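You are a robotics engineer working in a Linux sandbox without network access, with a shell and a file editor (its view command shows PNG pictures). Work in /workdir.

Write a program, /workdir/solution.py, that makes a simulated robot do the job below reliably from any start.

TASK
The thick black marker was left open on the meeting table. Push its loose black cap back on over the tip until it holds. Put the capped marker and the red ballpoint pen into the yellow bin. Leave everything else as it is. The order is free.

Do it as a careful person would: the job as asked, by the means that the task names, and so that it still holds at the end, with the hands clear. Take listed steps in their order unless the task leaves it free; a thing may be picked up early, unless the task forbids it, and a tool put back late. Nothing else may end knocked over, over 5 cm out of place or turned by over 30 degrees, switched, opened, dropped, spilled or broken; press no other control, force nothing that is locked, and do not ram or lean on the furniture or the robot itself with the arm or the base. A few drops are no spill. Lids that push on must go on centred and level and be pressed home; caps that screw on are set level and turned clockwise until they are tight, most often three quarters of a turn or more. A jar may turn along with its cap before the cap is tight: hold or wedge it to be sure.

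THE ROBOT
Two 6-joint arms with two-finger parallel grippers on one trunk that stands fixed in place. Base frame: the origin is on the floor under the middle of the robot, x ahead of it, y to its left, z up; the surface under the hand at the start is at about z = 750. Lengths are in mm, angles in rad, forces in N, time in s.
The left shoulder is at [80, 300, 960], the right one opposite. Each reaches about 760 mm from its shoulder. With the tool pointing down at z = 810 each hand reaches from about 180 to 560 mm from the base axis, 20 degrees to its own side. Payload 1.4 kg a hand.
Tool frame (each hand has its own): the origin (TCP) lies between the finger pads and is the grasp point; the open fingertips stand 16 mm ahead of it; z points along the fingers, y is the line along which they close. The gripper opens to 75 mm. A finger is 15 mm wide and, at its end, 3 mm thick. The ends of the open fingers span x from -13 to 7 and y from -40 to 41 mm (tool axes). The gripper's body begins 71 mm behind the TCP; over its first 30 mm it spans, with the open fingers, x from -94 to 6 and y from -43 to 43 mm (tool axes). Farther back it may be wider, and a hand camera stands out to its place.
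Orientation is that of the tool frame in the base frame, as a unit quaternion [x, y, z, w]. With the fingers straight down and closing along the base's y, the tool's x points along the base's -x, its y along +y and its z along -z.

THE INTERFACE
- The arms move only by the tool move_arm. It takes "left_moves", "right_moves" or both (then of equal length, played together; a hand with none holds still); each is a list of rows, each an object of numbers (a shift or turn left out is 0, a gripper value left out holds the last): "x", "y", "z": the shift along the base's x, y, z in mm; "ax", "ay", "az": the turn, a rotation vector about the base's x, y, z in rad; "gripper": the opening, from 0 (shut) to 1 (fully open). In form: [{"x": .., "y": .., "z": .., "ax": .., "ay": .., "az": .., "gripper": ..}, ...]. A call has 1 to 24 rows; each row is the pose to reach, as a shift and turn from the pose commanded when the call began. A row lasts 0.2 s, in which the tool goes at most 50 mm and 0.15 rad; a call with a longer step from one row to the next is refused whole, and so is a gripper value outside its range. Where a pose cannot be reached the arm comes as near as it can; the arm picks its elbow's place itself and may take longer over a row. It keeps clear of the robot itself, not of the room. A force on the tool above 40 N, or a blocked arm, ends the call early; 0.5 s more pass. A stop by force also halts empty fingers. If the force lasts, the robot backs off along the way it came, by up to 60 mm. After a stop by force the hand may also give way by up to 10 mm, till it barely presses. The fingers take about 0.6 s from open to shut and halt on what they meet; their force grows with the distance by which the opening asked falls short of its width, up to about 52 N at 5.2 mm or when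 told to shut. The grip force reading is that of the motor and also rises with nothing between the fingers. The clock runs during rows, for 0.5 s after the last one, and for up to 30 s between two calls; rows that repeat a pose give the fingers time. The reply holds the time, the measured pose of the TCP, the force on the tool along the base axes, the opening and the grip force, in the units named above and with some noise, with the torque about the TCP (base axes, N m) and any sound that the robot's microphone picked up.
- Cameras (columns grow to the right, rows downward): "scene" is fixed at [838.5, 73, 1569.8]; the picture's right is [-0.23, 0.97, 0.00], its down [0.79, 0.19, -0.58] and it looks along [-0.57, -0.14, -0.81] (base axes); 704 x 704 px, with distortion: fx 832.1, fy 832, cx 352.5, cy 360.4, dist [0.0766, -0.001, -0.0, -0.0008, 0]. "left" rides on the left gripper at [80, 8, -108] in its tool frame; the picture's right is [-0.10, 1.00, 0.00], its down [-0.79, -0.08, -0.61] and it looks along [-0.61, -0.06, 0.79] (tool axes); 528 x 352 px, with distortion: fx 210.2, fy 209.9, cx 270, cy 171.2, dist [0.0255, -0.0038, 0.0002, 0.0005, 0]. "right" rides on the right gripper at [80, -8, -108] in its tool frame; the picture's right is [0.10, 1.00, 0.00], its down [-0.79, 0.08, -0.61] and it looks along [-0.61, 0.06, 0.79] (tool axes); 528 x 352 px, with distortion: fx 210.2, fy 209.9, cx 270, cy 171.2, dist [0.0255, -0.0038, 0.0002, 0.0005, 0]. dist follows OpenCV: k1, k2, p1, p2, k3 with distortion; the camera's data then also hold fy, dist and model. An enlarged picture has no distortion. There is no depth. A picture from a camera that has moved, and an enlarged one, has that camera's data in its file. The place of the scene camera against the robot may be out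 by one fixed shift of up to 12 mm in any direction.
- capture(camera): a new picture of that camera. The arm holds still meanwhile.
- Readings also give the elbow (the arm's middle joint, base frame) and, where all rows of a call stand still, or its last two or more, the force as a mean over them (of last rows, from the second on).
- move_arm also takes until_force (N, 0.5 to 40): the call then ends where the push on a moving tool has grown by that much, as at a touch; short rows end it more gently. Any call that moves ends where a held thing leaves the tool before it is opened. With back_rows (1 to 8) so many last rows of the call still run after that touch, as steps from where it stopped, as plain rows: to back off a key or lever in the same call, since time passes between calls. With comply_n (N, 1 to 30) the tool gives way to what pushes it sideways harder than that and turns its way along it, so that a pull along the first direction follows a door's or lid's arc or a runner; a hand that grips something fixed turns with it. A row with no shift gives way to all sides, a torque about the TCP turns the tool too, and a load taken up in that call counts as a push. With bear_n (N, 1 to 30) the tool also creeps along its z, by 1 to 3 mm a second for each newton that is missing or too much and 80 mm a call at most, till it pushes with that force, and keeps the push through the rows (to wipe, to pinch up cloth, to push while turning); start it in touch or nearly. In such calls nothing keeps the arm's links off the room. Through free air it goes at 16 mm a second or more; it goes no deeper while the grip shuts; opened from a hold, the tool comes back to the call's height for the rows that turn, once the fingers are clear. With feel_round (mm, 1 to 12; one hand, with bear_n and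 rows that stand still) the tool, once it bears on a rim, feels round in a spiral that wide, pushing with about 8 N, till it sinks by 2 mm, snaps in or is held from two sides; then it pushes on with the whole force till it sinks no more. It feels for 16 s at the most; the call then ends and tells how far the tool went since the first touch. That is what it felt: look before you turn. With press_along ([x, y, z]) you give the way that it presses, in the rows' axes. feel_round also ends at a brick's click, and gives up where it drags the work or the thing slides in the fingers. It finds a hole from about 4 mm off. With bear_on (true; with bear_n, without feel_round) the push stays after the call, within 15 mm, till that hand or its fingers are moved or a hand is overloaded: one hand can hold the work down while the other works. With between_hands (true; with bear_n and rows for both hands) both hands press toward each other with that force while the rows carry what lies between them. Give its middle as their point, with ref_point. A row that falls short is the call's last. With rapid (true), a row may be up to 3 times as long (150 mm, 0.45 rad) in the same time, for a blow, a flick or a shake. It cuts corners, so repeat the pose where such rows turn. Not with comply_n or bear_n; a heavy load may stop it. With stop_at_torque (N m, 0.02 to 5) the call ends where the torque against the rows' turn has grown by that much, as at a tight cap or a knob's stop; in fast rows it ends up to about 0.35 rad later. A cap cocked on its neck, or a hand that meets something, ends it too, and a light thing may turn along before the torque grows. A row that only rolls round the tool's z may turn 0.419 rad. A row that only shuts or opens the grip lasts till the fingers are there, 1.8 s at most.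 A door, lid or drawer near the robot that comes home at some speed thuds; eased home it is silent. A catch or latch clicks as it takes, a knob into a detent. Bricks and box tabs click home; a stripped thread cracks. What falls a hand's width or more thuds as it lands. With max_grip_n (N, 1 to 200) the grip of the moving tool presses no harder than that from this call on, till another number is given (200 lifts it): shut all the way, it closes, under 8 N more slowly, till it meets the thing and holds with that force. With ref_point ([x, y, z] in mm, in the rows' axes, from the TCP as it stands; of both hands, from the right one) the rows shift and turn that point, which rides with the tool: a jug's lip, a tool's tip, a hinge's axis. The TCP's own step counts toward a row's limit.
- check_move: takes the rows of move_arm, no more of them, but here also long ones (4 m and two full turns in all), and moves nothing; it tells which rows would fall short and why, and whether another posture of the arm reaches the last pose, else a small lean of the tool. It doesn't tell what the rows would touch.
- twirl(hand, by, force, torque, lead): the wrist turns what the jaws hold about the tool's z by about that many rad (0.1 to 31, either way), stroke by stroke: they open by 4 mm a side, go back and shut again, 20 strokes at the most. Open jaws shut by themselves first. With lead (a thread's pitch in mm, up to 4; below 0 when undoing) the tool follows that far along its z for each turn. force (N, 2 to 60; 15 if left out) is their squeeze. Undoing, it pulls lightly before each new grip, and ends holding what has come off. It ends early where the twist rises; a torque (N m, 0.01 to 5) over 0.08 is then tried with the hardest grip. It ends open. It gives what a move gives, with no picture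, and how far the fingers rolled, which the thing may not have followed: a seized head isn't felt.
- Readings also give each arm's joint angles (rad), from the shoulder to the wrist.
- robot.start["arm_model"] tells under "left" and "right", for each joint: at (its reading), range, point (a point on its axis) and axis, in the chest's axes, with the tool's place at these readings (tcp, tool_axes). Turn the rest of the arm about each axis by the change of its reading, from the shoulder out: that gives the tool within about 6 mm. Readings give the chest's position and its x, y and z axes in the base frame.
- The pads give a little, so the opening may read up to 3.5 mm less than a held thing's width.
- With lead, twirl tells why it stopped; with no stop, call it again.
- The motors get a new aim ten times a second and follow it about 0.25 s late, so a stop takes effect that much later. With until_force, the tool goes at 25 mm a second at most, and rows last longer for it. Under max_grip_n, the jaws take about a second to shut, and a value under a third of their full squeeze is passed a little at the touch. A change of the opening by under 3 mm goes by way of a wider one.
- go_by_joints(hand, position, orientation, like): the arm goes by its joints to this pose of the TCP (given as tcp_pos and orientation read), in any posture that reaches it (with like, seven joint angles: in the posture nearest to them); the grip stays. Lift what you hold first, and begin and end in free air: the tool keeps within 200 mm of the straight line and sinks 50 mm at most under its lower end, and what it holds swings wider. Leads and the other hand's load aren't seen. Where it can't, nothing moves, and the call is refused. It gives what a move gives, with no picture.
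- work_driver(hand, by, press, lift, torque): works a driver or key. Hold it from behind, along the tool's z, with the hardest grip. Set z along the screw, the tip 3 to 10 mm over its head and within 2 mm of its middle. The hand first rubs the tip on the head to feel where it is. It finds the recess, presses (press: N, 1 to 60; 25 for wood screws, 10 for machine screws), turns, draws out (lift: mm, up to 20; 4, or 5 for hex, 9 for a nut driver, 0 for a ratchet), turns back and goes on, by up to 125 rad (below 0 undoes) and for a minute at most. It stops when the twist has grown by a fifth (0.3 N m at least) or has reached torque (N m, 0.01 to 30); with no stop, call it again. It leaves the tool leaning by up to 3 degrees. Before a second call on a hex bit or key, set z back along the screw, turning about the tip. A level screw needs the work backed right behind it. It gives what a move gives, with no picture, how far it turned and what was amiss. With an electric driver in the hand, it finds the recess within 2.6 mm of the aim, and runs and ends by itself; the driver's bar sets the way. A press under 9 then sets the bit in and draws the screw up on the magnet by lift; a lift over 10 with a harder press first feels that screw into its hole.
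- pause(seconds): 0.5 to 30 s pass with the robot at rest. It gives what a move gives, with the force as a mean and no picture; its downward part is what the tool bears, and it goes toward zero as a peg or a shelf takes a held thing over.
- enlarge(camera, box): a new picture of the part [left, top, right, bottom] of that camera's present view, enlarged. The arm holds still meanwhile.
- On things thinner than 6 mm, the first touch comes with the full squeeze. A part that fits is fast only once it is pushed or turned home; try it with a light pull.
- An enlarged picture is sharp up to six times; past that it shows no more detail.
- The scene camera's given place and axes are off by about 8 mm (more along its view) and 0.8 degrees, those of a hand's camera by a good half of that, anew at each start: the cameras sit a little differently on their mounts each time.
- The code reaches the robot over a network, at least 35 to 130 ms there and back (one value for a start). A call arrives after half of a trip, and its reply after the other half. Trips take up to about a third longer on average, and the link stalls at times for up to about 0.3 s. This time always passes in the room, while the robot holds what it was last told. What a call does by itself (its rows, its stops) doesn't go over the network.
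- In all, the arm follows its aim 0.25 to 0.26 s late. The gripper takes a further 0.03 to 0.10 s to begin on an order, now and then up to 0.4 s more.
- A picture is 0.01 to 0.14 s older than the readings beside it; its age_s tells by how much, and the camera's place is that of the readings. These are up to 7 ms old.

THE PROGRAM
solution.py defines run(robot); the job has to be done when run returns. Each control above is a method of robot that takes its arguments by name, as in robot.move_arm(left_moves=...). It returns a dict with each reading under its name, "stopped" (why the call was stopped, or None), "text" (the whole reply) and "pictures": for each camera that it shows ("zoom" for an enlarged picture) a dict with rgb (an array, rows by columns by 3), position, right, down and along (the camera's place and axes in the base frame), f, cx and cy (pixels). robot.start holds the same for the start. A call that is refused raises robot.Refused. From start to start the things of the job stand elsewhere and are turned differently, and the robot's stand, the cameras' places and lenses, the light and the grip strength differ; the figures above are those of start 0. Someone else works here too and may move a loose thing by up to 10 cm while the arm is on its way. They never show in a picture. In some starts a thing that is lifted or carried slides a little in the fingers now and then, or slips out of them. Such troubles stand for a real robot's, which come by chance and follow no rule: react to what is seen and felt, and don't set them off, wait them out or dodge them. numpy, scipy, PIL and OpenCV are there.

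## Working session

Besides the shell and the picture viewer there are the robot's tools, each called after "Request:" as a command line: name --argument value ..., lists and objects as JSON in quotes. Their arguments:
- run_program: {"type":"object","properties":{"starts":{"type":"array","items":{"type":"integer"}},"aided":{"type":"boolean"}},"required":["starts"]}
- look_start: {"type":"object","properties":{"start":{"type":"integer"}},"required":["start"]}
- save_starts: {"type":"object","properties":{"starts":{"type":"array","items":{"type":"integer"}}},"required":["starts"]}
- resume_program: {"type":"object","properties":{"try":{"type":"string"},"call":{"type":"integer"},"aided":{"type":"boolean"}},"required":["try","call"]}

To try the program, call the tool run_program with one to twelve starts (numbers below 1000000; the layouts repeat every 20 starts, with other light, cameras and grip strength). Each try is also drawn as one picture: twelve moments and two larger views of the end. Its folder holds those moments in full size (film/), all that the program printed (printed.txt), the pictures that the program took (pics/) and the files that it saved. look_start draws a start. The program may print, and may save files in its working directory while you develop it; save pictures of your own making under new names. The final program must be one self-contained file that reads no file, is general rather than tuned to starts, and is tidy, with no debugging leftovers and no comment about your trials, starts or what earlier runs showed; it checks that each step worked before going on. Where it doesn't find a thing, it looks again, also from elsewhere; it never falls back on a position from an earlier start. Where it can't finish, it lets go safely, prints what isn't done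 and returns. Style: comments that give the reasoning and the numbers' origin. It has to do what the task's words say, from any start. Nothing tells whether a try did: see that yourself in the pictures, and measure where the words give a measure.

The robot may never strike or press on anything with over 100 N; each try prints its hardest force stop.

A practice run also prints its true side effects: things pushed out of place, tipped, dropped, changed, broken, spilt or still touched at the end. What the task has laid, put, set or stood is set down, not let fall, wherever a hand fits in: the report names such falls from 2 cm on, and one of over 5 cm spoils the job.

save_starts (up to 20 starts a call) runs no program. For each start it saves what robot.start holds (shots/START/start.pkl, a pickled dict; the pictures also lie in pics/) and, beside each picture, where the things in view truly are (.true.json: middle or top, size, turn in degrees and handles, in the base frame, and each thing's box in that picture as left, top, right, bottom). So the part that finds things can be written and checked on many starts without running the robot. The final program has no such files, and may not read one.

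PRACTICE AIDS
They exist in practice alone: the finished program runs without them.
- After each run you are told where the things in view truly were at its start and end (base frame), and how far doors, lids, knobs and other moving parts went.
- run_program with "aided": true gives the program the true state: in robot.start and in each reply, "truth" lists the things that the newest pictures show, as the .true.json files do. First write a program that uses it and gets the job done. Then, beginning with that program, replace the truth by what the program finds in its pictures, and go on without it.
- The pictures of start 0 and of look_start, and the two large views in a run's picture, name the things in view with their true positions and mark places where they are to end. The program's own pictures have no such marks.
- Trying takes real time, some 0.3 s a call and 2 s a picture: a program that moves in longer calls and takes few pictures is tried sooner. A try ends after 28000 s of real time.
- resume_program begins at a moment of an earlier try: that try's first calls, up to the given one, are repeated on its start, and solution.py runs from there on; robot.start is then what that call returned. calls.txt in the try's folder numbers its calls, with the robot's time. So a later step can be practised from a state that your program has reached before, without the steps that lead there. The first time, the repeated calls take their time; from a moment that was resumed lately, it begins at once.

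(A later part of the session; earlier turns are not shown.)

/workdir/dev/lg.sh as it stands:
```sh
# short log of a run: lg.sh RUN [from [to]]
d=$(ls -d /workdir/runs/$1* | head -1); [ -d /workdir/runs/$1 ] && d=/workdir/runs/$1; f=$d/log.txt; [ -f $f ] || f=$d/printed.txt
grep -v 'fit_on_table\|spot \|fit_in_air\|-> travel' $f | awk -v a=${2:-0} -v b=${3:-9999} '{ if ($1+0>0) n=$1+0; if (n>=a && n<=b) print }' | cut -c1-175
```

Request:
run_program --starts '[40,44,47,53,42,59]' --aided true

```text
start 40: the program ran to its end; ended at 217 s after 134 calls; force stops 0; side effects: black marker/cap was dropped, not set down; picture: runs/022_start40/film.png
truly, at the start (base frame, mm): permanent marker middle [369.0, 152.0, 758.0], turned -97.0 degrees; parts bin middle [564.0, 4.0, 805.0], turned -98.0 degrees; ballpoint pen middle [424.0, -187.0, 755.0], turned -70.0 degrees; red pen button middle [358.0, -212.0, 755.0], slid to -0.0 (shut 0.0, open 5.0); pencil middle [510.0, 219.0, 754.0], turned -85.0 degrees; marker cap middle [351.0, -50.0, 771.0], turned -90.0 degrees; ballpoint pen middle [620.0, 645.0, 755.0], turned 169.0 degrees
truly, at the end (base frame, mm): permanent marker middle [289.0, 240.0, 758.0], turned 79.0 degrees; parts bin middle [564.0, 4.0, 805.0], turned -98.0 degrees; ballpoint pen middle [424.0, -187.0, 755.0], turned -70.0 degrees; red pen button middle [358.0, -212.0, 755.0], slid to -0.0 (shut 0.0, open 5.0); pencil middle [510.0, 219.0, 754.0], turned -85.0 degrees; marker cap middle [427.0, -52.0, 758.0], turned -10.0 degrees
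truly, parts that move: red pen button slides from 0 (shut) to 5 (open) mm: -0 at the start, -0 to -0 on the way, -0 at the end; cable box lid turns from 0 (shut) to 105 (open) degrees: -0 at the start, -0 to -0 on the way, -0 at the end
0 FAULTS ['cap', 'cap']
70 INJECT drop cap [365. -89. 978.]
74 Setback: the cap slipped out of the right hand.
101 INJECT drop cap [334.  18. 954.]
105 Setback: the cap slipped out of the right hand.
114 Setback: no hand can get at the cap.
115 Setback: no hand can get at the cap.
116 Setback: no hand can get at the cap.
117 Setback: no hand can get at the cap.
118 Setback: no hand can get at the cap.
119 Setback: no hand can get at the cap.
120 Setback: no hand can get at the cap.
121 Setback: no hand can get at the cap.
122 Setback: no hand can get at the cap.
123 Setback: no hand can get at the cap.
124 Setback: no hand can get at the cap.
125 Setback: no hand can get at the cap.
134 Not done: the cap is not on the marker.

start 44: the program ran to its end; ended at 433 s after 255 calls; force stops 0; side effects: black marker/cap was dropped, not set down; picture: runs/022_start44/film.png
truly, at the start (base frame, mm): permanent marker middle [369.0, 152.0, 758.0], turned -97.0 degrees; parts bin middle [591.0, -94.0, 805.0], turned -93.0 degrees; ballpoint pen middle [424.0, -187.0, 755.0], turned -70.0 degrees; red pen button middle [358.0, -212.0, 755.0], slid to -0.0 (shut 0.0, open 5.0); pencil middle [510.0, 219.0, 754.0], turned -85.0 degrees; marker cap middle [351.0, -50.0, 771.0], turned -90.0 degrees; ballpoint pen middle [620.0, 645.0, 755.0], turned 169.0 degrees
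truly, at the end (base frame, mm): permanent marker middle [633.0, -97.0, 765.0], turned 175.0 degrees; parts bin middle [588.0, -94.0, 805.0], turned -93.0 degrees; ballpoint pen middle [424.0, -187.0, 755.0], turned -70.0 degrees; red pen button middle [358.0, -212.0, 755.0], slid to -0.0 (shut 0.0, open 5.0); pencil middle [510.0, 219.0, 754.0], turned -85.0 degrees; marker cap middle [630.0, -152.0, 764.0], turned 175.0 degrees
truly, parts that move: red pen button slides from 0 (shut) to 5 (open) mm: -0 at the start, -0 to -0 on the way, -0 at the end; cable box lid turns from 0 (shut) to 105 (open) degrees: -0 at the start, -0 to -0 on the way, -0 at the end
0 FAULTS ['cap', 'cap']
69 INJECT drop cap [318. -24. 945.]
73 Setback: the cap slipped out of the right hand.
99 INJECT drop cap [336.  74. 922.]
103 Setback: the cap slipped out of the right hand.

start 47: the program ran to its end; ended at 509 s after 277 calls; force stops 0; side effects: black marker/cap was dropped, not set down; picture: runs/022_start47/film.png
truly, at the start (base frame, mm): permanent marker middle [369.0, 152.0, 758.0], turned -97.0 degrees; parts bin middle [542.0, -11.0, 805.0], turned 0.0 degrees; ballpoint pen middle [424.0, -187.0, 755.0], turned -70.0 degrees; red pen button middle [358.0, -212.0, 755.0], slid to -0.0 (shut 0.0, open 5.0); pencil middle [510.0, 219.0, 754.0], turned -85.0 degrees; marker cap middle [351.0, -50.0, 771.0], turned -90.0 degrees; ballpoint pen middle [620.0, 645.0, 755.0], turned 169.0 degrees
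truly, at the end (base frame, mm): permanent marker middle [547.0, -32.0, 765.0], turned -82.0 degrees; parts bin middle [543.0, -10.0, 805.0], turned 0.0 degrees; ballpoint pen middle [424.0, -187.0, 755.0], turned -70.0 degrees; red pen button middle [358.0, -212.0, 755.0], slid to -0.0 (shut 0.0, open 5.0); pencil middle [510.0, 219.0, 754.0], turned -85.0 degrees; marker cap middle [600.0, -23.0, 764.0], turned -82.0 degrees
truly, parts that move: red pen button slides from 0 (shut) to 5 (open) mm: -0 at the start, -0 to -0 on the way, -0 at the end; cable box lid turns from 0 (shut) to 105 (open) degrees: -0 at the start, -0 to -0 on the way, -0 at the end
0 FAULTS ['cap', 'both']
66 INJECT drop cap [333.  52. 991.]
70 Setback: the cap slipped out of the right hand.
117 INJECT drop both [306. 170. 839.]
123 Setback: the cap slipped out of the right hand.

start 53: the program ran to its end; ended at 1089 s after 520 calls; force stops 0; side effects: black marker is still touched; picture: runs/022_start53/film.png
truly, at the start (base frame, mm): permanent marker middle [319.0, 102.0, 758.0], turned -97.0 degrees; parts bin middle [588.0, -139.0, 805.0], turned -93.0 degrees; ballpoint pen middle [374.0, -237.0, 755.0], turned -70.0 degrees; red pen button middle [308.0, -262.0, 755.0], slid to -0.0 (shut 0.0, open 5.0); pencil middle [460.0, 169.0, 754.0], turned -85.0 degrees; marker cap middle [301.0, -100.0, 771.0], turned -90.0 degrees; ballpoint pen middle [570.0, 595.0, 755.0], turned 169.0 degrees; cable box lid middle [706.0, -100.0, 748.0], turned to -0.0 degrees (shut 0.0, open 105.0); ballpoint pen middle [657.0, 618.0, 755.0], turned 26.0 degrees; clear pen button middle [584.0, 665.0, 755.0], slid to -0.0 (shut 0.0, open 5.0)
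truly, at the end (base frame, mm): permanent marker middle [407.0, 304.0, 880.0], turned -4.0 degrees; parts bin middle [588.0, -139.0, 805.0], turned -93.0 degrees; ballpoint pen middle [374.0, -237.0, 755.0], turned -70.0 degrees; red pen button middle [308.0, -262.0, 755.0], slid to -0.0 (shut 0.0, open 5.0); pencil middle [460.0, 169.0, 754.0], turned -85.0 degrees; marker cap middle [163.0, 241.0, 758.0], turned 9.0 degrees; ballpoint pen middle [570.0, 595.0, 755.0], turned 169.0 degrees; cable box lid middle [706.0, -100.0, 748.0], turned to -0.0 degrees (shut 0.0, open 105.0); clear pen button middle [584.0, 665.0, 755.0], slid to -0.0 (shut 0.0, open 5.0); ballpoint pen middle [657.0, 618.0, 755.0], turned 26.0 degrees
truly, parts that move: red pen button slides from 0 (shut) to 5 (open) mm: -0 at the start, -0 to -0 on the way, -0 at the end; cable box lid turns from 0 (shut) to 105 (open) degrees: -0 at the start, -0 to -0 on the way, -0 at the end; clear pen button slides from 0 (shut) to 5 (open) mm: -0 at the start, -0 to -0 on the way, -0 at the end; white pen button slides from 0 (shut) to 5 (open) mm: -0 at the start, -0 to -0 on the way, -0 at the end; blue pen button slides from 0 (shut) to 5 (open) mm: -0 at the start, -0 to -0 on the way, -0 at the end
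0 FAULTS ['cap', 'both']
71 INJECT drop cap [366. -30. 934.]
75 Setback: the cap slipped out of the right hand.
122 Setback: the cap is not to be found.
167 Setback: the cap is not to be found.
211 Setback: the cap is not to be found.
257 Setback: the cap is not to be found.
297 Setback: the cap is not to be found.
344 Setback: the cap is not to be found.
392 Setback: the cap is not to be found.
434 Setback: the cap is not to be found.
480 Setback: the cap is not to be found.
518 Setback: the cap is not to be found.
520 BUDGET

start 42: the program ran to its end; ended at 597 s after 381 calls; force stops 0; side effects: black marker/cap was dropped, not set down; picture: runs/022_start42/film.png
truly, at the start (base frame, mm): permanent marker middle [319.0, 102.0, 758.0], turned -97.0 degrees; parts bin middle [567.0, -110.0, 805.0], turned 88.0 degrees; ballpoint pen middle [374.0, -237.0, 755.0], turned -70.0 degrees; red pen button middle [308.0, -262.0, 755.0], slid to -0.0 (shut 0.0, open 5.0); pencil middle [460.0, 169.0, 754.0], turned -85.0 degrees; marker cap middle [301.0, -100.0, 771.0], turned -90.0 degrees; ballpoint pen middle [570.0, 595.0, 755.0], turned 169.0 degrees; cable box lid middle [706.0, -100.0, 748.0], turned to -0.0 degrees (shut 0.0, open 105.0); ballpoint pen middle [657.0, 618.0, 755.0], turned 26.0 degrees; clear pen button middle [584.0, 665.0, 755.0], slid to -0.0 (shut 0.0, open 5.0)
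truly, at the end (base frame, mm): permanent marker middle [324.0, 4.0, 759.0], turned 130.0 degrees; parts bin middle [567.0, -110.0, 805.0], turned 88.0 degrees; ballpoint pen middle [373.0, -237.0, 755.0], turned -69.0 degrees; red pen button middle [307.0, -262.0, 755.0], slid to -0.0 (shut 0.0, open 5.0); marker cap middle [350.0, -160.0, 758.0], turned 37.0 degrees; pencil middle [460.0, 169.0, 754.0], turned -53.0 degrees; cable box lid middle [706.0, -100.0, 748.0], turned to -0.0 degrees (shut 0.0, open 105.0)
truly, parts that move: red pen button slides from 0 (shut) to 5 (open) mm: -0 at the start, -0 to -0 on the way, -0 at the end; cable box lid turns from 0 (shut) to 105 (open) degrees: -0 at the start, -0 to -0 on the way, -0 at the end; clear pen button slides from 0 (shut) to 5 (open) mm: -0 at the start, -0 to -0 on the way, -0 at the end; white pen button slides from 0 (shut) to 5 (open) mm: -0 at the start, -0 to -0 on the way, -0 at the end
0 FAULTS ['cap', 'cap']
70 INJECT drop cap [367. -28. 934.]
74 Setback: the cap slipped out of the right hand.
98 INJECT drop cap [336.  86. 995.]
102 Setback: the cap slipped out of the right hand.
255 Setback: the nib does not enter the cap.
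318 Setback: the cameras do not make out nib and cap.
352 Setback: the nib does not enter the cap.
352 Setback: the hands cannot meet.
352 Setback: the hands cannot meet.
352 Setback: the hands cannot meet.
352 Setback: the hands cannot meet.
352 Setback: the hands cannot meet.
352 Setback: the hands cannot meet.
367 Setback: the right arm does not get where it is sent.
373 Setback: the right arm does not get where it is sent.
381 Not done: the cap is not on the marker.

start 59: the program ran to its end; ended at 479 s after 291 calls; force stops 0; side effects: none; picture: runs/022_start59/film.png
truly, at the start (base frame, mm): permanent marker middle [319.0, 202.0, 758.0], turned -97.0 degrees; parts bin middle [492.0, 53.0, 805.0], turned -86.0 degrees; ballpoint pen middle [374.0, -137.0, 755.0], turned -70.0 degrees; pencil middle [460.0, 269.0, 754.0], turned -85.0 degrees; red pen button middle [308.0, -162.0, 755.0], slid to -0.0 (shut 0.0, open 5.0); marker cap middle [301.0, 0.0, 771.0], turned -90.0 degrees; cable box lid middle [706.0, 0.0, 748.0], turned to -0.0 degrees (shut 0.0, open 105.0)
truly, at the end (base frame, mm): permanent marker middle [528.0, 55.0, 765.0], turned 178.0 degrees; parts bin middle [492.0, 53.0, 805.0], turned -86.0 degrees; ballpoint pen middle [374.0, -137.0, 755.0], turned -70.0 degrees; pencil middle [460.0, 269.0, 754.0], turned -85.0 degrees; red pen button middle [308.0, -162.0, 755.0], slid to -0.0 (shut 0.0, open 5.0); marker cap middle [529.0, 109.0, 765.0], turned 178.0 degrees; usb charger middle [704.0, 55.0, 685.0], turned -90.0 degrees; cable box lid middle [706.0, 0.0, 748.0], turned to -0.0 degrees (shut 0.0, open 105.0)
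truly, parts that move: red pen button slides from 0 (shut) to 5 (open) mm: -0 at the start, -0 to -0 on the way, -0 at the end; cable box lid turns from 0 (shut) to 105 (open) degrees: -0 at the start, -0 to -0 on the way, -0 at the end
0 FAULTS ['cap', 'marker']
74 INJECT drop cap [346.  50. 993.]
78 Setback: the cap slipped out of the right hand.
131 INJECT drop marker [347. 171. 868.]
135 Setback: the marker slipped out of the left hand.
195 Setback: the cameras do not make out nib and cap.
```

```bash
cd /workdir && bash dev/lg.sh 022_start42 100 385 | cut -c1-210
```

```text
102  177.0 Setback: the cap slipped out of the right hand.
102  177.0 recover
103  178.2   -> grip right 30.0
103  178.2 put_cap_on
103  178.2 find cap
104  178.2   -> confirm False [345.4 92.1 983.7] hd122 el-35 TRUE [498.0, 228.0, 758.0] yaw -31.0 tilt 90
104  178.2 overlook [345.  92. 750.]
108  190.5 overlook [498. 210. 759.]
114  199.0 overlook [260. 100. 750.]
116  204.3 overlook [350.   0. 750.]
118  207.4 overlook [517. 222. 758.]
121  213.7 overlook [350. 200. 750.]
124  221.3 overlook [ 260. -100.  750.]
126  225.0 overlook [560.   0. 750.]
131  239.7   -> confirm False [345.4 92.1 983.7] hd122 el-35 TRUE [498.0, 228.0, 758.0] yaw -31.0 tilt 90
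131  239.7 overlook [ 350. -200.  750.]
133  245.7 overlook [320. 400. 750.]
136  252.9 overlook [ 324. -210.  759.]
139  257.2 overlook [ 578. -116.  748.]
141  262.4 overlook [500. 430. 750.]
144  269.8 overlook [ 520. -260.  750.]
147  275.0 overlook [ 320. -400.  750.]
149  277.9 overlook [557. 238. 759.]
153  285.0   -> confirm True [499.1 227.4 757.6] hd-123 el0 TRUE [498.0, 228.0, 758.0] yaw -31.0 tilt 90
153  285.0 lay_down left
156  289.1   -> check_grasp left True grasp [-16.0 0.3 7.5] hd0 el22 held [287.3 239.6 810.6] hd-79 el0 TRUE [289.0, 241.0, 812.0] yaw -111.0 tilt 87
158  293.0   -> touch_down [291.2 228.8 771.3] hd-80 lean22 vs goal [-1.   0.5 -0.1] F [-0.4, 0.3, 4.7]
158  293.0 let_go left [ 0.  0. 55.]
159  294.6   -> grip left 29.7
160  296.5   -> let_go [292.0 229.6 826.3] hd-80 lean22
160  296.5 pick cap left grasp [-2.0 -0.0 7.0] hd0 el0 lim 99
163  299.1   -> track 0.94 [499.7 225.8 752.2] hd-120 el0 TRUE [498.0, 228.0, 758.0] yaw -31.0 tilt 90
165  301.0   -> track 0.89 [498.6 226.6 753.1] hd-121 el0 TRUE [498.0, 228.0, 758.0] yaw -31.0 tilt 90
167  304.3   -> touch_down [497.9 224.3 766.3] hd-121 lean0 vs goal [ 0.4 -0.6  6.2] F [-2.4, 0.9, 5.5]
169  308.4   -> shut left 19.4
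171  310.1   -> check_grasp left True grasp [-2.8 1.7 12.9] hd-1 el2 held [494.9 227.6 796.9] hd-120 el-2 TRUE [495.0, 226.0, 802.0] yaw -29.0 tilt 90
171  310.1 lay_down left .
174  315.9   -> check_grasp left True grasp [-3.9 0.8 10.8] hd0 el3 held [324.7 38.3 821.4] hd139 el0 TRUE [325.0, 45.0, 828.0] yaw -126.0 tilt 93
177  320.7   -> touch_down [319.7 39.6 767.1] hd139 lean3 vs goal [ 2.4 -2.3 -2.9] F [0.4, 0.1, 3.2]
177  320.7 let_go left [ 0.  0. 55.]
178  322.3   -> grip left 32.5
179  324.3   -> let_go [316.3 42.2 815.9] hd138 lean4
179  324.3 put_cap_on
179  324.3 find marker
179  324.3 overlook [289. 240. 750.]
182  326.5   -> confirm True [288.0 239.9 755.0] hd-79 el0 TRUE [291.0, 242.0, 759.0] yaw 15.0 tilt 90
182  326.5 pick marker left grasp [-15.6 -0.0 4.3] hd0 el22 lim 99
186  334.7   -> track 0.97 [291.8 241.1 754.7] hd-79 el0 TRUE [291.0, 242.0, 759.0] yaw 15.0 tilt 90
190  338.4   -> track 0.95 [290.8 240.4 755.6] hd-80 el0 TRUE [291.0, 242.0, 759.0] yaw 15.0 tilt 90
192  341.8   -> touch_down [291.4 226.8 768.8] hd-81 lean21 vs goal [-1.5 -0.9  3.4] F [-1.7, 2.2, 7.0]
194  346.0   -> shut left 15.9
196  347.8   -> check_grasp left True grasp [-18.3 -0.1 6.4] hd0 el21 held [289.6 240.5 810.8] hd-80 el0 TRUE [291.0, 241.0, 814.0] yaw -171.0 tilt 90
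196  347.8 put_cap_on
196  347.8 find cap
196  347.8 overlook [322.  38. 750.]
200  356.4   -> confirm True [316.5 52.2 757.4] hd133 el0 TRUE [317.0, 49.0, 758.0] yaw -130.0 tilt 90
200  356.4 pick cap right grasp [2.2 -0.0 10.8] hd0 el22 lim 99
203  360.3   -> track 0.82 [317.6 48.3 759.0] hd134 el0 TRUE [317.0, 49.0, 758.0] yaw -130.0 tilt 90
205  361.9   -> track 0.81 [320.8 50.5 759.1] hd134 el0 TRUE [317.0, 49.0, 758.0] yaw -130.0 tilt 90
207  365.2   -> touch_down [327.3 47.4 770.9] hd134 lean22 vs goal [2.2 1.3 2.6] F [-4.3, -2.6, 4.3]
209  369.3   -> shut right 19.1
211  371.0   -> check_grasp right True grasp [1.3 1.1 14.3] hd0 el22 held [320.2 50.5 802.9] hd135 el0 TRUE [318.0, 49.0, 802.0] yaw -131.0 tilt 90
211  371.0 put_cap_on
216  387.7   -> check_grasp left True grasp [-18.1 0.2 6.1] hd0 el21 held [336.2 173.7 825.5] hd-55 el19 TRUE [341.0, 177.0, 827.0] yaw -138.0 tilt 71
217  387.7   -> sight None gap 27.6 miss 100.1 angle 1.0 ahead 0.0 offset [-1.6 12.1 32.7] [0. 0. 0.]
220  390.3   -> measure True gap 33.2 miss 9.0 angle 13.7 ahead 0.0 offset [-15.6  11.6  19.8] [  0.6 -12.    5.7]
225  394.9   -> measure False gap 3.8 miss 3.1 angle 1.8 ahead 0.0 offset [-15.6  11.6  19.8] [  0.6 -12.    5.7]
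230  398.4   -> measure True gap -3.1 miss 19.2 angle 15.7 ahead 0.0 offset [-0.7  9.4  9.3] [  0.7 -15.7   6.4]
235  402.7   -> measure True gap 13.2 miss 9.0 angle 1.5 ahead 0.0 offset [-0.5  7.8 10.7] [  0.7 -16.6   6.4]
240  406.6   -> measure True gap 9.6 miss 4.1 angle 0.2 ahead 0.0 offset [-0.6  9.4  8.7] [  0.7 -16.2   6.5]
245  410.3   -> measure True gap 6.2 miss 1.6 angle 0.5 ahead 0.0 offset [-1.2  8.8  7.9] [  0.8 -16.1   5.9]
250  413.7   -> measure True gap 4.8 miss 1.0 angle 0.7 ahead 0.0 offset [-0.9  9.6  7.5] [  0.9 -16.    4.9]
255  422.0 Setback: the nib does not enter the cap.
255  422.0 recover
255  422.0 put_cap_on
255  422.0 lay_down right .
260  433.4   -> check_grasp right True grasp [0.3 2.1 14.1] hd178 el-39 held [319.3 -1.0 815.0] hd-59 el0 TRUE [313.0, -2.0, 816.0] yaw -116.0 tilt 107
262  437.3   -> touch_down [322.1 -7.9 772.2] hd117 lean40 vs goal [-0.5  1.1  2.4] F [-2.0, -2.2, 4.7]
262  437.3 let_go right [ 0.  0. 55.]
263  438.5   -> grip right 32.9
264  440.5   -> let_go [322.1 -9.1 822.0] hd117 lean39
264  440.5 put_cap_on
264  440.5 find cap
265  440.5   -> confirm True [314.4 2.5 759.6] hd-62 el0 TRUE [313.0, 2.0, 758.0] yaw -148.0 tilt 90
265  440.5 pick cap right grasp [2.2 -0.0 10.8] hd0 el22 lim 99
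270  455.2   -> track 0.83 [310.1 -3.0 759.8] hd-62 el0 TRUE [313.0, 2.0, 758.0] yaw -148.0 tilt 90
272  457.1   -> track 0.85 [310.3 -3.8 760.0] hd-62 el0 TRUE [313.0, 2.0, 758.0] yaw -148.0 tilt 90
274  460.4   -> touch_down [307.1 1.4 770.0] hd-62 lean22 vs goal [-0.3 -0.2  0.8] F [-1.1, -2.4, 4.6]
276  464.1   -> shut right 18.2
278  465.9   -> check_grasp right True grasp [1.0 -0.0 11.8] hd0 el23 held [310.5 -6.8 806.6] hd-62 el0 TRUE [313.0, -1.0, 804.0] yaw -147.0 tilt 90
278  465.9 put_cap_on
278  465.9 lay_down right .
281  467.4   -> check_grasp right True grasp [1.0 -0.0 11.9] hd0 el23 held [319.8 -39.9 813.7] hd-60 el0 TRUE [322.0, -34.0, 812.0] yaw -145.0 tilt 91
283  471.4   -> touch_down [316.3 -33.0 768.8] hd-59 lean23 vs goal [-0.8  2.2 -0.7] F [-0.1, -0.9, 4.6]
283  471.4 let_go right [ 0.  0. 55.]
284  472.5   -> grip right 32.0
285  474.5   -> let_go [316.3 -35.1 815.3] hd-59 lean23
285  474.5 put_cap_on
285  474.5 find cap
286  474.5   -> confirm True [322.2 -37.6 759.5] hd-59 el0 TRUE [325.0, -32.0, 758.0] yaw -145.0 tilt 90
286  474.5 pick cap right grasp [2.2 -0.0 10.8] hd0 el22 lim 99
289  476.0   -> track 0.84 [323.4 -38.8 759.7] hd-60 el0 TRUE [325.0, -32.0, 758.0] yaw -145.0 tilt 90
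291  477.9   -> track 0.83 [323.7 -39.1 758.6] hd-59 el0 TRUE [325.0, -32.0, 758.0] yaw -145.0 tilt 90
293  481.4   -> touch_down [321.4 -33.5 768.7] hd-59 lean22 vs goal [0.8 0.3 0.9] F [-1.4, -1.9, 5.8]
295  485.1   -> shut right 17.9
297  486.8   -> check_grasp right True grasp [-4.1 -0.1 13.0] hd0 el56 held [322.3 -35.3 803.9] hd-59 el-33 TRUE [326.0, -31.0, 806.0] yaw -145.0 tilt 90
297  486.8 put_cap_on
303  506.1   -> check_grasp left True grasp [-18.3 0.2 5.7] hd0 el23 held [311.2 173.1 840.1] hd-72 el34 TRUE [314.0, 174.0, 840.0] yaw -134.0 tilt 51
304  506.1   -> sight None gap 59.4 miss 39.3 angle 1.4 ahead 0.0 offset [-1.4 10.7  2.5] [0. 0. 0.]
307  508.1   -> measure False gap 16.7 miss 3.1 angle 2.1 ahead 0.0 offset [-1.4 12.8  2.4] [-0. -0. -2.]
311  510.9   -> measure False gap 10.3 miss 1.0 angle 0.5 ahead 0.0 offset [-1.4 12.6  2.4] [ 0. -0. -2.]
313  510.9   -> measure True gap 16.4 miss 11.0 angle 3.6 ahead 0.0 offset [-7.8 12.9 15.5] [ 0.   2.9 -2. ]
317  514.7   -> measure False gap 11.0 miss 0.5 angle 0.8 ahead 0.0 offset [-7.8 13.1 15.5] [ 0.   2.9 -2.6]
318  516.6 Setback: the cameras do not make out nib and cap.
318  516.6 recover
318  516.6 put_cap_on
323  527.3   -> check_grasp left True grasp [-18.3 0.1 5.9] hd0 el23 held [371.0 54.9 876.2] hd-90 el35 TRUE [375.0, 58.0, 874.0] yaw -151.0 tilt 50
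324  527.3   -> sight None gap 74.4 miss 56.6 angle 0.8 ahead 0.0 offset [-14.   10.1  15.5] [0. 0. 0.]
329  531.8   -> measure True gap 15.5 miss 3.5 angle 2.5 ahead 0.0 offset [-10.7  12.9  15.7] [-0.  -0.3 -2.2]
334  535.5   -> measure True gap 4.4 miss 2.7 angle 0.3 ahead 0.0 offset [-9.4 13.3 14.4] [-0.  -0.4 -2.8]
339  538.8   -> measure True gap 5.0 miss 1.7 angle 0.1 ahead 0.0 offset [-9.5 13.4 14.7] [-0.  -0.3 -2.4]
344  542.1   -> measure True gap 4.5 miss 3.0 angle 0.5 ahead 0.0 offset [-9.4 13.  16.3] [-0.  -0.4 -2.5]
349  545.5   -> measure True gap 5.3 miss 0.9 angle 0.3 ahead 0.0 offset [-9.2 12.4 16.7] [-0.  -0.6 -2.7]
352  550.0 Setback: the nib does not enter the cap.
352  550.0 recover
352  550.0 put_cap_on
352  550.0 Setback: the hands cannot meet.
352  550.0 recover
352  550.0 put_cap_on
352  550.0 Setback: the hands cannot meet.
352  550.0 recover
352  550.0 put_cap_on
352  550.0 Setback: the hands cannot meet.
352  550.0 recover
352  550.0 put_cap_on
352  550.0 Setback: the hands cannot meet.
352  550.0 recover
352  550.0 put_cap_on
352  550.0 Setback: the hands cannot meet.
352  550.0 recover
352  550.0 put_cap_on
352  550.0 Setback: the hands cannot meet.
352  550.0 recover
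352  550.0 lay_down left
356  559.3   -> check_grasp left True grasp [-18.2 0.0 5.8] hd0 el23 held [319.1 -1.6 817.9] hd-139 el1 TRUE [323.0, 3.0, 817.0] yaw 140.0 tilt 84
358  563.1   -> touch_down [309.4 -10.0 777.1] hd-140 lean23 vs goal [ 0.5 -0.9  6.1] F [0.5, 1.0, 5.5]
358  563.1 let_go left [ 0.  0. 55.]
359  564.7   -> grip left 29.8
360  566.7   -> let_go [308.7 -8.5 825.5] hd-140 lean23
361  569.9 lay_down right
364  574.4   -> check_grasp right True grasp [-5.4 -0.2 16.2] hd-177 el-57 held [352.0 -160.8 813.8] hd-59 el0 TRUE [349.0, -161.0, 812.0] yaw 21.0 tilt 56
367  578.7 Setback: the right arm does not get where it is sent.
367  578.7 lay_down right
370  580.0   -> check_grasp right True grasp [-5.4 -0.3 16.3] hd-177 el-57 held [350.6 -163.2 815.2] hd-59 el0 TRUE [348.0, -163.0, 814.0] yaw 21.0 tilt 56
373  584.4 Setback: the right arm does not get where it is sent.
373  584.4 lay_down right
376  585.6   -> check_grasp right True grasp [-8.9 -0.7 18.7] hd-179 el-30 held [352.6 -162.3 809.9] hd-58 el-26 TRUE [351.0, -163.0, 810.0] yaw 22.0 tilt 59
378  589.9   -> touch_down [354.4 -160.0 779.4] hd119 lean30 vs goal [ 2.4  0.9 -0.2] F [-2.3, -1.5, 4.8]
378  589.9 let_go right [ 0.  0. 55.]
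379  591.3   -> grip right 29.5
380  593.2   -> let_go [350.6 -160.2 824.3] hd119 lean30
381  597.2 Not done: the cap is not on the marker.
381  597.2 END real 1104 cpu 48
```

```bash
cd /workdir && awk '$1>=295 && $1<=318' runs/022_start42/log.txt | cut -c1-200; grep -h -B3 "check_grasp" runs/018_start*/log.txt | grep -A1 "fit_in_air black (-21" | grep fit_in_air | cut -c1-150 | head -40
```

```text
295  485.1   -> shut right 17.9
297  486.8         fit_in_air black (-21, 21.0) 0.87/0.61 [322.8 -36.4 806.8] hd-59 el-2 v [-2.1  0.   0.4 -0.2  0.3]
297  486.8         fit_in_air black (-21, 21.0) 0.95/0.57 [322.3 -35.3 803.9] hd-59 el-33 v [ -2.6  -0.1   1.7 -31.2   0.2]
297  486.8   -> check_grasp right True grasp [-4.1 -0.1 13.0] hd0 el56 held [322.3 -35.3 803.9] hd-59 el-33 TRUE [326.0, -31.0, 806.0] yaw -145.0 tilt 90
297  486.8 put_cap_on
299  495.1   -> travel right [398.0 -299.2 885.3] hd-179 lean0 off 1.6
301  502.3   -> travel left [316.9 169.3 858.0] hd-59 lean61 off 2.1
302  506.1   -> travel right [308.0 52.8 949.8] hd151 lean44 off 2.2
303  506.1         fit_in_air black (-68, 68.0) 0.99/0.47 [311.2 173.1 840.1] hd-72 el34 v [-0.4 -0.2  0.8 -0.3 -0.1]
303  506.1   -> check_grasp left True grasp [-18.3 0.2 5.7] hd0 el23 held [311.2 173.1 840.1] hd-72 el34 TRUE [314.0, 174.0, 840.0] yaw -134.0 tilt 51
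304  506.1         fit_in_air black (-21, 21.0) 0.99/0.58 [315.8 59.3 939.9] hd106 el-35 v [ 0.5  0.   0.3 -0.1  0.2]
304  506.1         fit_in_air black (0, 68.0) 1.00/1.00 [313.9 179.6 845.6] hd-69 el34 v [ -1.4 -10.7   2.7  -2.1  -1.6]
304  506.1   -> sight None gap 59.4 miss 39.3 angle 1.4 ahead 0.0 offset [-1.4 10.7  2.5] [0. 0. 0.]
306  508.1         fit_in_air black (-68, 68.0) 0.98/0.47 [311.2 173.1 840.0] hd-72 el34 v [-0.   0.   0.   0.1 -0.1]
307  508.1         fit_in_air black (-21, 21.0) 1.00/0.57 [341.8 96.6 904.6] hd107 el-34 v [-0.1 -0.1  0.3 -0.2  0. ]
307  508.1         fit_in_air black (0, 68.0) 1.00/1.00 [321.0 180.7 842.3] hd-73 el37 v [-0.9 -1.3  2.6  2.2 -2. ]
307  508.1         fit_in_air black (-21, 21.0) 0.59/0.96 [327.4 84.3 904.0] hd107 el-29 v [ -4.3 -10.3  -3.3   2.2  -1.5]
307  508.1   -> measure False gap 16.7 miss 3.1 angle 2.1 ahead 0.0 offset [-1.4 12.8  2.4] [-0. -0. -2.]
310  510.9         fit_in_air black (-68, 68.0) 0.98/0.47 [311.2 173.0 839.8] hd-72 el34 v [-0.  -0.   0.1 -0.   0. ]
311  510.9         fit_in_air black (-21, 21.0) 1.00/0.58 [342.9 104.5 903.0] hd108 el-36 v [ 0.2 -0.1  0.3 -0.3  0.3]
311  510.9         fit_in_air black (0, 68.0) 1.00/1.00 [320.3 181.1 841.3] hd-71 el36 v [-1.5  0.2  4.1  0.7 -0. ]
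311  510.9         fit_in_air black (-21, 21.0) 0.60/1.00 [328.7 94.1 903.9] hd107 el-31 v [ -3.4 -10.3  -5.3   2.3  -1.5]
311  510.9   -> measure False gap 10.3 miss 1.0 angle 0.5 ahead 0.0 offset [-1.4 12.6  2.4] [ 0. -0. -2.]
312  510.9         fit_in_air black (-68, 68.0) 0.98/0.47 [311.1 173.0 839.8] hd-72 el34 v [ 0.1  0.1  0.1 -0.  -0. ]
313  510.9         fit_in_air black (-21, 21.0) 1.00/0.58 [343.2 104.6 902.8] hd108 el-36 v [ 0.1  0.   0.3 -0.2  0.1]
313  510.9         fit_in_air black (0, 68.0) 1.00/1.00 [319.0 181.5 841.6] hd-70 el35 v [-2.1 -0.1  4.9 -1.   0.1]
313  510.9         fit_in_air black (-21, 21.0) 0.66/1.00 [326.1 87.2 900.4] hd102 el-33 v [ -6.5 -11.6   2.    1.7   2.9]
313  510.9   -> measure True gap 16.4 miss 11.0 angle 3.6 ahead 0.0 offset [-7.8 12.9 15.5] [ 0.   2.9 -2. ]
316  514.7         fit_in_air black (-68, 68.0) 0.98/0.47 [311.1 173.2 840.0] hd-72 el34 v [ 0.   0.  -0.3  0.2  0. ]
317  514.7         fit_in_air black (-21, 21.0) 0.98/0.36 [352.4 109.4 893.8] hd112 el-34 v [-0.   0.  -0.1  0.1 -0. ]
317  514.7         fit_in_air black (-68, 68.0) 0.99/0.47 [322.7 181.8 838.9] hd-68 el35 v [ 4.4  0.  -0.5  0.9 -0.6]
317  514.7         fit_in_air black (-21, 21.0) 0.61/1.00 [335.7 96.9 893.6] hd107 el-33 v [ 3.5 -0.   0.8  0.3 -0. ]
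317  514.7   -> measure False gap 11.0 miss 0.5 angle 0.8 ahead 0.0 offset [-7.8 13.1 15.5] [ 0.   2.9 -2.6]
318  516.6 Setback: the cameras do not make out nib and cap.
318  516.6 recover
318  516.6 put_cap_on
 95  157.1         fit_in_air black (-21, 21.0) 0.79/0.59 [355.1 -59.2 817.5] hd140 el-79 v [-0.1  0.3 -0.3 -0.2 -0.7]
 95  157.1         fit_in_air black (-21, 21.0) 0.92/0.64 [352.3 -56.6 815.8] hd-44 el-77 v [  2.7   0.1  -6.4 -23.2   0.4]
 94  156.1         fit_in_air black (-21, 21.0) 0.95/0.76 [295.6 -95.1 822.6] hd-103 el-84 v [-1.6  2.2  0.2 -0.3 -0.5]
 95  162.8         fit_in_air black (-21, 21.0) 0.99/0.58 [357.1 -103.9 816.0] hd136 el-80 v [-0.2  0.7 -2.   0.7 -0.6]
 93  146.1         fit_in_air black (-21, 21.0) 0.84/0.57 [352.6 -44.9 825.6] hd134 el-83 v [ 1.6  0.1 -0.4 -0.  -0.1]
 93  146.1         fit_in_air black (-21, 21.0) 0.94/0.62 [351.1 -43.4 822.9] hd-44 el-77 v [  4.8   0.2  -3.5 -19.1  -0.1]
101  166.5         fit_in_air black (-21, 21.0) 0.99/0.55 [355.3 -50.0 820.7] hd-131 el-86 v [ 0.3  0.1 -1.3  0.8 -0.5]
 97  158.7         fit_in_air black (-21, 21.0) 0.78/0.75 [297.6 13.6 825.3] hd-111 el-86 v [-2.5  2.2  1.  -0.9 -0.4]
 97  158.7         fit_in_air black (-21, 21.0) 0.78/0.75 [296.6 11.3 826.7] hd60 el-88 v [-3.7  1.9 -2.  -5.5  0.1]
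 97  160.4         fit_in_air black (-21, 21.0) 1.00/0.56 [356.8 -42.0 825.3] hd-143 el-83 v [-1.3  0.5  0.7 -0.9 -0.9]
 96  155.7         fit_in_air black (-21, 21.0) 0.95/0.77 [347.2 10.5 826.8] hd-88 el-86 v [ 0.5  2.   0.4 -0.5 -1.1]
 95  155.6         fit_in_air black (-21, 21.0) 0.96/0.80 [297.4 -86.0 820.8] hd-77 el-85 v [ 0.1  2.1 -0.4  0.1 -0.8]
 96  151.7         fit_in_air black (-21, 21.0) 0.78/0.77 [298.1 -87.4 826.0] hd-89 el-87 v [-0.4  1.5 -0.3 -0.1 -0.9]
 96  151.7         fit_in_air black (-21, 21.0) 0.79/0.76 [297.2 -89.3 827.2] hd28 el-88 v [-1.5  1.2 -2.7 -3.8 -0.6]
 98  154.3         fit_in_air black (-21, 21.0) 0.82/0.59 [359.0 -53.2 821.3] hd131 el-79 v [ 2.3  0.7 -0.6  0.2 -0.4]
 98  154.3         fit_in_air black (-21, 21.0) 0.92/0.67 [357.1 -51.3 816.4] hd-41 el-78 v [  7.9   0.7  -3.9 -21.8  -0.3]
107  178.8         fit_in_air black (-21, 21.0) 0.95/0.79 [350.0 -92.9 818.9] hd-72 el-85 v [-0.4  2.6  0.3 -0.4 -1.2]
```

```bash
cd /workdir && for f in runs/018_start*/log.txt runs/017_start*/log.txt; do grep -B2 -A0 "check_grasp" $f | grep -A2 "fit_in_air black (-21" | head -3| grep -v "^--" | cut -c1-190; grep -m1 "> measure " $f | cut -c1-150; echo; done
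```

```text
 95  157.1         fit_in_air black (-21, 21.0) 0.79/0.59 [355.1 -59.2 817.5] hd140 el-79 v [-0.1  0.3 -0.3 -0.2 -0.7]
 95  157.1         fit_in_air black (-21, 21.0) 0.92/0.64 [352.3 -56.6 815.8] hd-44 el-77 v [  2.7   0.1  -6.4 -23.2   0.4]
 95  157.1   -> check_grasp right True grasp [4.9 0.1 14.5] hd3 el83 held [352.3 -56.6 815.8] hd-44 el-77 TRUE [349.0, -49.0, 829.0] yaw -104.0 tilt 0
103  171.4   -> measure True gap 9.7 miss 7.9 angle 3.6 ahead 0.0 offset [-9.6  4.1  2.8] [-0.   2.4 -2. ]

 94  156.1         fit_in_air black (-21, 21.0) 0.95/0.76 [295.6 -95.1 822.6] hd-103 el-84 v [-1.6  2.2  0.2 -0.3 -0.5]
 94  156.1   -> check_grasp right True grasp [-2.0 2.2 11.0] hd-1 el64 held [295.6 -95.1 822.6] hd-103 el-84 TRUE [299.0, -99.0, 827.0] yaw -89.0 tilt 2
102  172.4   -> measure True gap 2.3 miss 10.4 angle 6.8 ahead 0.0 offset [-7.9  5.8 13.2] [-0.1  6.1  3.4]

 95  162.8         fit_in_air black (-21, 21.0) 0.99/0.58 [357.1 -103.9 816.0] hd136 el-80 v [-0.2  0.7 -2.   0.7 -0.6]
 95  162.8   -> check_grasp right True grasp [1.8 0.6 13.1] hd-1 el59 held [357.1 -103.9 816.0] hd136 el-80 TRUE [352.0, -96.0, 825.0] yaw -110.0 tilt 3
104  180.6   -> measure True gap 12.7 miss 5.3 angle 10.9 ahead 0.0 offset [ -8.2 -18.8  -0.4] [ 0.2 -4.4  9.9]

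 93  146.1         fit_in_air black (-21, 21.0) 0.84/0.57 [352.6 -44.9 825.6] hd134 el-83 v [ 1.6  0.1 -0.4 -0.  -0.1]
 93  146.1         fit_in_air black (-21, 21.0) 0.94/0.62 [351.1 -43.4 822.9] hd-44 el-77 v [  4.8   0.2  -3.5 -19.1  -0.1]
 93  146.1   -> check_grasp right True grasp [3.1 0.2 15.0] hd0 el82 held [351.1 -43.4 822.9] hd-44 el-77 TRUE [351.0, -49.0, 830.0] yaw -111.0 tilt 3
101  160.5   -> measure True gap 15.8 miss 8.9 angle 2.7 ahead 0.0 offset [-10.7  -3.    6. ] [ 0.  -1.2 -1.9]

101  166.5         fit_in_air black (-21, 21.0) 0.99/0.55 [355.3 -50.0 820.7] hd-131 el-86 v [ 0.3  0.1 -1.3  0.8 -0.5]
101  166.5   -> check_grasp right True grasp [-0.5 0.1 12.0] hd-1 el66 held [355.3 -50.0 820.7] hd-131 el-86 TRUE [351.0, -52.0, 827.0] yaw -67.0 tilt 0
110  184.2   -> measure True gap 14.1 miss 6.0 angle 2.7 ahead 0.0 offset [-13.5   0.4   8. ] [0.  2.8 1.3]

 97  158.7         fit_in_air black (-21, 21.0) 0.78/0.75 [297.6 13.6 825.3] hd-111 el-86 v [-2.5  2.2  1.  -0.9 -0.4]
 97  158.7         fit_in_air black (-21, 21.0) 0.78/0.75 [296.6 11.3 826.7] hd60 el-88 v [-3.7  1.9 -2.  -5.5  0.1]
 97  158.7   -> check_grasp right True grasp [-2.8 2.2 11.3] hd0 el66 held [297.6 13.6 825.3] hd-111 el-86 TRUE [300.0, 2.0, 826.0] yaw -88.0 tilt 2
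108  178.6   -> measure True gap 20.3 miss 2.4 angle 3.8 ahead 0.0 offset [-5.8 10.1  3.4] [-0.1  2.7  3.1]

 97  160.4         fit_in_air black (-21, 21.0) 1.00/0.56 [356.8 -42.0 825.3] hd-143 el-83 v [-1.3  0.5  0.7 -0.9 -0.9]
 97  160.4   -> check_grasp right True grasp [-2.6 0.4 12.7] hd-2 el63 held [356.8 -42.0 825.3] hd-143 el-83 TRUE [353.0, -49.0, 828.0] yaw -90.0 tilt 0
106  176.4   -> measure True gap 12.9 miss 4.8 angle 5.1 ahead 0.0 offset [-7.1 -1.7 14.7] [-0.   2.4  4.3]

 96  155.7         fit_in_air black (-21, 21.0) 0.95/0.77 [347.2 10.5 826.8] hd-88 el-86 v [ 0.5  2.   0.4 -0.5 -1.1]
 96  155.7   -> check_grasp right True grasp [-2.3 1.9 14.5] hd-2 el65 held [347.2 10.5 826.8] hd-88 el-86 TRUE [351.0, 3.0, 828.0] yaw -89.0 tilt 2
105  172.4   -> measure True gap 16.6 miss 0.7 angle 11.7 ahead 0.0 offset [-5.  15.2 23.1] [-0.1 11.7  3. ]

 95  155.6         fit_in_air black (-21, 21.0) 0.96/0.80 [297.4 -86.0 820.8] hd-77 el-85 v [ 0.1  2.1 -0.4  0.1 -0.8]
 95  155.6   -> check_grasp right True grasp [1.2 2.0 14.7] hd-1 el65 held [297.4 -86.0 820.8] hd-77 el-85 TRUE [299.0, -101.0, 824.0] yaw -90.0 tilt 1
104  174.5   -> measure True gap 15.0 miss 3.5 angle 4.3 ahead 0.0 offset [-12.9   9.2  -9.2] [-0.1  3.5  2.3]

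 96  151.7         fit_in_air black (-21, 21.0) 0.78/0.77 [298.1 -87.4 826.0] hd-89 el-87 v [-0.4  1.5 -0.3 -0.1 -0.9]
 96  151.7         fit_in_air black (-21, 21.0) 0.79/0.76 [297.2 -89.3 827.2] hd28 el-88 v [-1.5  1.2 -2.7 -3.8 -0.6]
 96  151.7   -> check_grasp right True grasp [-1.9 1.4 12.1] hd-2 el67 held [298.1 -87.4 826.0] hd-89 el-87 TRUE [301.0, -99.0, 827.0] yaw -88.0 tilt 2
105  167.4   -> measure True gap 18.6 miss 4.6 angle 7.8 ahead 0.0 offset [-3.2 17.5  8.2] [0.  7.3 3.2]

 98  154.3         fit_in_air black (-21, 21.0) 0.82/0.59 [359.0 -53.2 821.3] hd131 el-79 v [ 2.3  0.7 -0.6  0.2 -0.4]
 98  154.3         fit_in_air black (-21, 21.0) 0.92/0.67 [357.1 -51.3 816.4] hd-41 el-78 v [  7.9   0.7  -3.9 -21.8  -0.3]
 98  154.3   -> check_grasp right True grasp [4.8 0.6 17.3] hd-2 el81 held [357.1 -51.3 816.4] hd-41 el-78 TRUE [353.0, -45.0, 830.0] yaw -121.0 tilt 2
109  171.8   -> measure True gap 11.6 miss 11.5 angle 1.6 ahead 0.0 offset [-11.3   3.7  -0.1] [-0.  -0.2  0.2]

107  178.8         fit_in_air black (-21, 21.0) 0.95/0.79 [350.0 -92.9 818.9] hd-72 el-85 v [-0.4  2.6  0.3 -0.4 -1.2]
107  178.8   -> check_grasp right True grasp [1.1 2.4 15.7] hd-2 el65 held [350.0 -92.9 818.9] hd-72 el-85 TRUE [350.0, -99.0, 825.0] yaw -92.0 tilt 1
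116  196.8   -> measure True gap 12.4 miss 1.3 angle 5.0 ahead 0.0 offset [-12.3   7.5   9.1] [ 0.1  5.1 -2.9]

 96  162.3         fit_in_air black (-21, 21.0) 0.89/0.73 [350.5 -47.8 826.0] hd60 el-83 v [-0.7  1.2  1.4 -1.4  0.1]
 96  162.3         fit_in_air black (-21, 21.0) 0.89/0.72 [350.2 -48.2 826.3] hd60 el-82 v [-1.   1.2  0.9 -2.1  0.1]
 96  162.3   -> check_grasp right True grasp [-5.6 1.2 11.9] hd0 el76 held [350.5 -47.8 826.0] hd60 el-83 TRUE [351.0, -49.0, 828.0] yaw -89.0 tilt 1
105  178.3   -> measure True gap 6.3 miss 4.1 angle 7.0 ahead 0.0 offset [-7.6  2.6 -6.8] [-0.  -4.9 -3. ]

 99  161.8         fit_in_air black (-21, 21.0) 0.83/0.74 [297.8 -94.5 821.5] hd-103 el-84 v [-0.8  2.5  0.4 -0.4 -1. ]
 99  161.8         fit_in_air black (-21, 21.0) 0.78/0.74 [297.2 -96.2 822.6] hd-72 el-88 v [-1.7  2.1 -1.9 -4.4 -0.5]
 99  161.8   -> check_grasp right True grasp [-2.1 2.5 13.0] hd-2 el65 held [297.8 -94.5 821.5] hd-103 el-84 TRUE [300.0, -100.0, 827.0] yaw -89.0 tilt 3
108  180.3   -> measure True gap 12.5 miss 4.3 angle 5.2 ahead 0.0 offset [-5.6  3.1 15.2] [-0.1  3.9  4.2]

 91  150.4         fit_in_air black (-21, 21.0) 0.99/0.53 [352.5 -49.4 824.1] hd-134 el-87 v [-0.8  0.6 -1.3  0.8 -0.1]
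 91  150.4   -> check_grasp right True grasp [-2.0 0.6 10.8] hd0 el67 held [352.5 -49.4 824.1] hd-134 el-87 TRUE [349.0, -52.0, 829.0] yaw -64.0 tilt 2
101  168.3   -> measure True gap 13.7 miss 3.0 angle 1.6 ahead 0.0 offset [-9.8 -2.2  8.1] [0.  1.5 0.9]

 94  140.8         fit_in_air black (-21, 21.0) 0.79/0.75 [296.5 15.4 826.0] hd-116 el-87 v [-1.5  2.2  1.4 -1.3 -0.4]
 94  140.8         fit_in_air black (-21, 21.0) 0.79/0.76 [295.4 12.8 827.5] hd66 el-87 v [-2.8  1.8 -1.9 -6.7  0. ]
 94  140.8   -> check_grasp right True grasp [-4.0 2.1 13.3] hd-1 el67 held [296.5 15.4 826.0] hd-116 el-87 TRUE [300.0, 3.0, 827.0] yaw -88.0 tilt 2
103  158.6   -> measure True gap 14.8 miss 6.0 angle 4.2 ahead 0.0 offset [-5.4 22.   5.3] [ 0.1  3.1 -2.6]

 92  145.9         fit_in_air black (-21, 21.0) 0.99/0.58 [354.8 -51.7 825.3] hd144 el-84 v [-0.2  0.6 -1.4  0.3 -0.8]
 92  145.9   -> check_grasp right True grasp [-0.5 0.6 10.9] hd-1 el64 held [354.8 -51.7 825.3] hd144 el-84 TRUE [350.0, -50.0, 828.0] yaw -97.0 tilt 0
102  162.4   -> measure True gap 12.8 miss 7.3 angle 4.9 ahead 0.0 offset [-11.7 -15.4   1.3] [ 0.  -2.8  4.4]

 92  154.6         fit_in_air black (-21, 21.0) 0.96/0.77 [298.2 -86.7 825.9] hd-72 el-85 v [-0.6  2.4 -0.1 -0.1 -1. ]
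 92  154.6   -> check_grasp right True grasp [-1.1 2.3 12.4] hd-2 el65 held [298.2 -86.7 825.9] hd-72 el-85 TRUE [300.0, -99.0, 827.0] yaw -90.0 tilt 0
101  174.5   -> measure True gap 13.4 miss 4.5 angle 4.1 ahead 0.0 offset [-12.2   9.6  -9.6] [-0.1  3.6  2.4]

 97  148.4         fit_in_air black (-21, 21.0) 0.79/0.75 [298.3 -82.9 824.9] hd-155 el-89 v [-2.2  1.7  1.8 -1.6 -0.2]
 97  148.4         fit_in_air black (-21, 21.0) 0.82/0.76 [297.4 -85.0 826.2] hd65 el-86 v [-3.4  1.4 -0.9 -5.4 -0. ]
 97  148.4   -> check_grasp right True grasp [-4.5 1.7 12.8] hd0 el69 held [298.3 -82.9 824.9] hd-155 el-89 TRUE [301.0, -96.0, 827.0] yaw -87.0 tilt 1
105  163.4   -> measure True gap 14.4 miss 1.7 angle 6.8 ahead 0.0 offset [-5.5 17.2  8.3] [-0.   6.4  3.7]

107  170.9         fit_in_air black (-21, 21.0) 0.99/0.55 [352.7 -55.3 823.4] hd138 el-81 v [-1.8  0.2 -0.6 -0.2 -0.2]
107  170.9   -> check_grasp right True grasp [-0.5 0.2 9.5] hd0 el61 held [352.7 -55.3 823.4] hd138 el-81 TRUE [351.0, -50.0, 829.0] yaw -104.0 tilt 1
116  189.0   -> measure True gap 9.7 miss 6.5 angle 5.5 ahead 0.0 offset [-10.    5.4   0.4] [-0.  -3.9  3.4]

 96  151.2         fit_in_air black (-21, 21.0) 1.00/0.60 [356.4 -103.3 821.3] hd131 el-81 v [-0.8  0.6 -0.5 -0.2 -0.6]
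 96  151.2   -> check_grasp right True grasp [0.3 0.6 13.6] hd-1 el61 held [356.4 -103.3 821.3] hd131 el-81 TRUE [354.0, -98.0, 828.0] yaw -102.0 tilt 4
106  167.8   -> measure True gap 9.2 miss 6.1 angle 7.0 ahead 0.0 offset [-11.9 -12.6  -3.6] [ 0.1 -3.2  6.3]

 94  157.6         fit_in_air black (-21, 21.0) 0.98/0.62 [358.6 -56.0 821.5] hd134 el-82 v [-0.5  0.3 -0.4 -0.1 -0.2]
 94  157.6   -> check_grasp right True grasp [0.6 0.3 15.5] hd0 el62 held [358.6 -56.0 821.5] hd134 el-82 TRUE [353.0, -49.0, 827.0] yaw -98.0 tilt 1
103  175.3   -> measure True gap 17.6 miss 1.2 angle 6.7 ahead 0.0 offset [-12.3 -10.   -3.8] [ 0.1 -3.7  5.5]

100  153.9         fit_in_air black (-21, 21.0) 0.95/0.75 [344.4 12.0 822.0] hd-98 el-86 v [-0.5  3.   1.  -1.1 -0.3]
100  153.9   -> check_grasp right True grasp [-3.8 2.9 14.0] hd0 el65 held [344.4 12.0 822.0] hd-98 el-86 TRUE [350.0, 1.0, 826.0] yaw -89.0 tilt 2
108  170.3   -> measure True gap 6.6 miss 6.7 angle 11.7 ahead 0.0 offset [-12.1  10.4  26.5] [-0.3 10.6  5. ]

 91  140.6         fit_in_air black (-21, 21.0) 0.79/0.76 [295.7 25.0 830.8] hd-67 el-89 v [-2.1  1.6  1.9 -1.6 -0. ]
 91  140.6         fit_in_air black (-21, 21.0) 0.79/0.75 [295.4 24.2 831.4] hd49 el-88 v [-2.7  1.5  0.8 -3.4  0.2]
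 91  140.6   -> check_grasp right True grasp [-4.6 1.6 12.0] hd0 el69 held [295.7 25.0 830.8] hd-67 el-89 TRUE [301.0, 2.0, 828.0] yaw -88.0 tilt 1
101  157.7   -> measure True gap 15.8 miss 3.9 angle 4.5 ahead 0.0 offset [-8.2 29.7  4.6] [-0.1  2.4  4.3]
```

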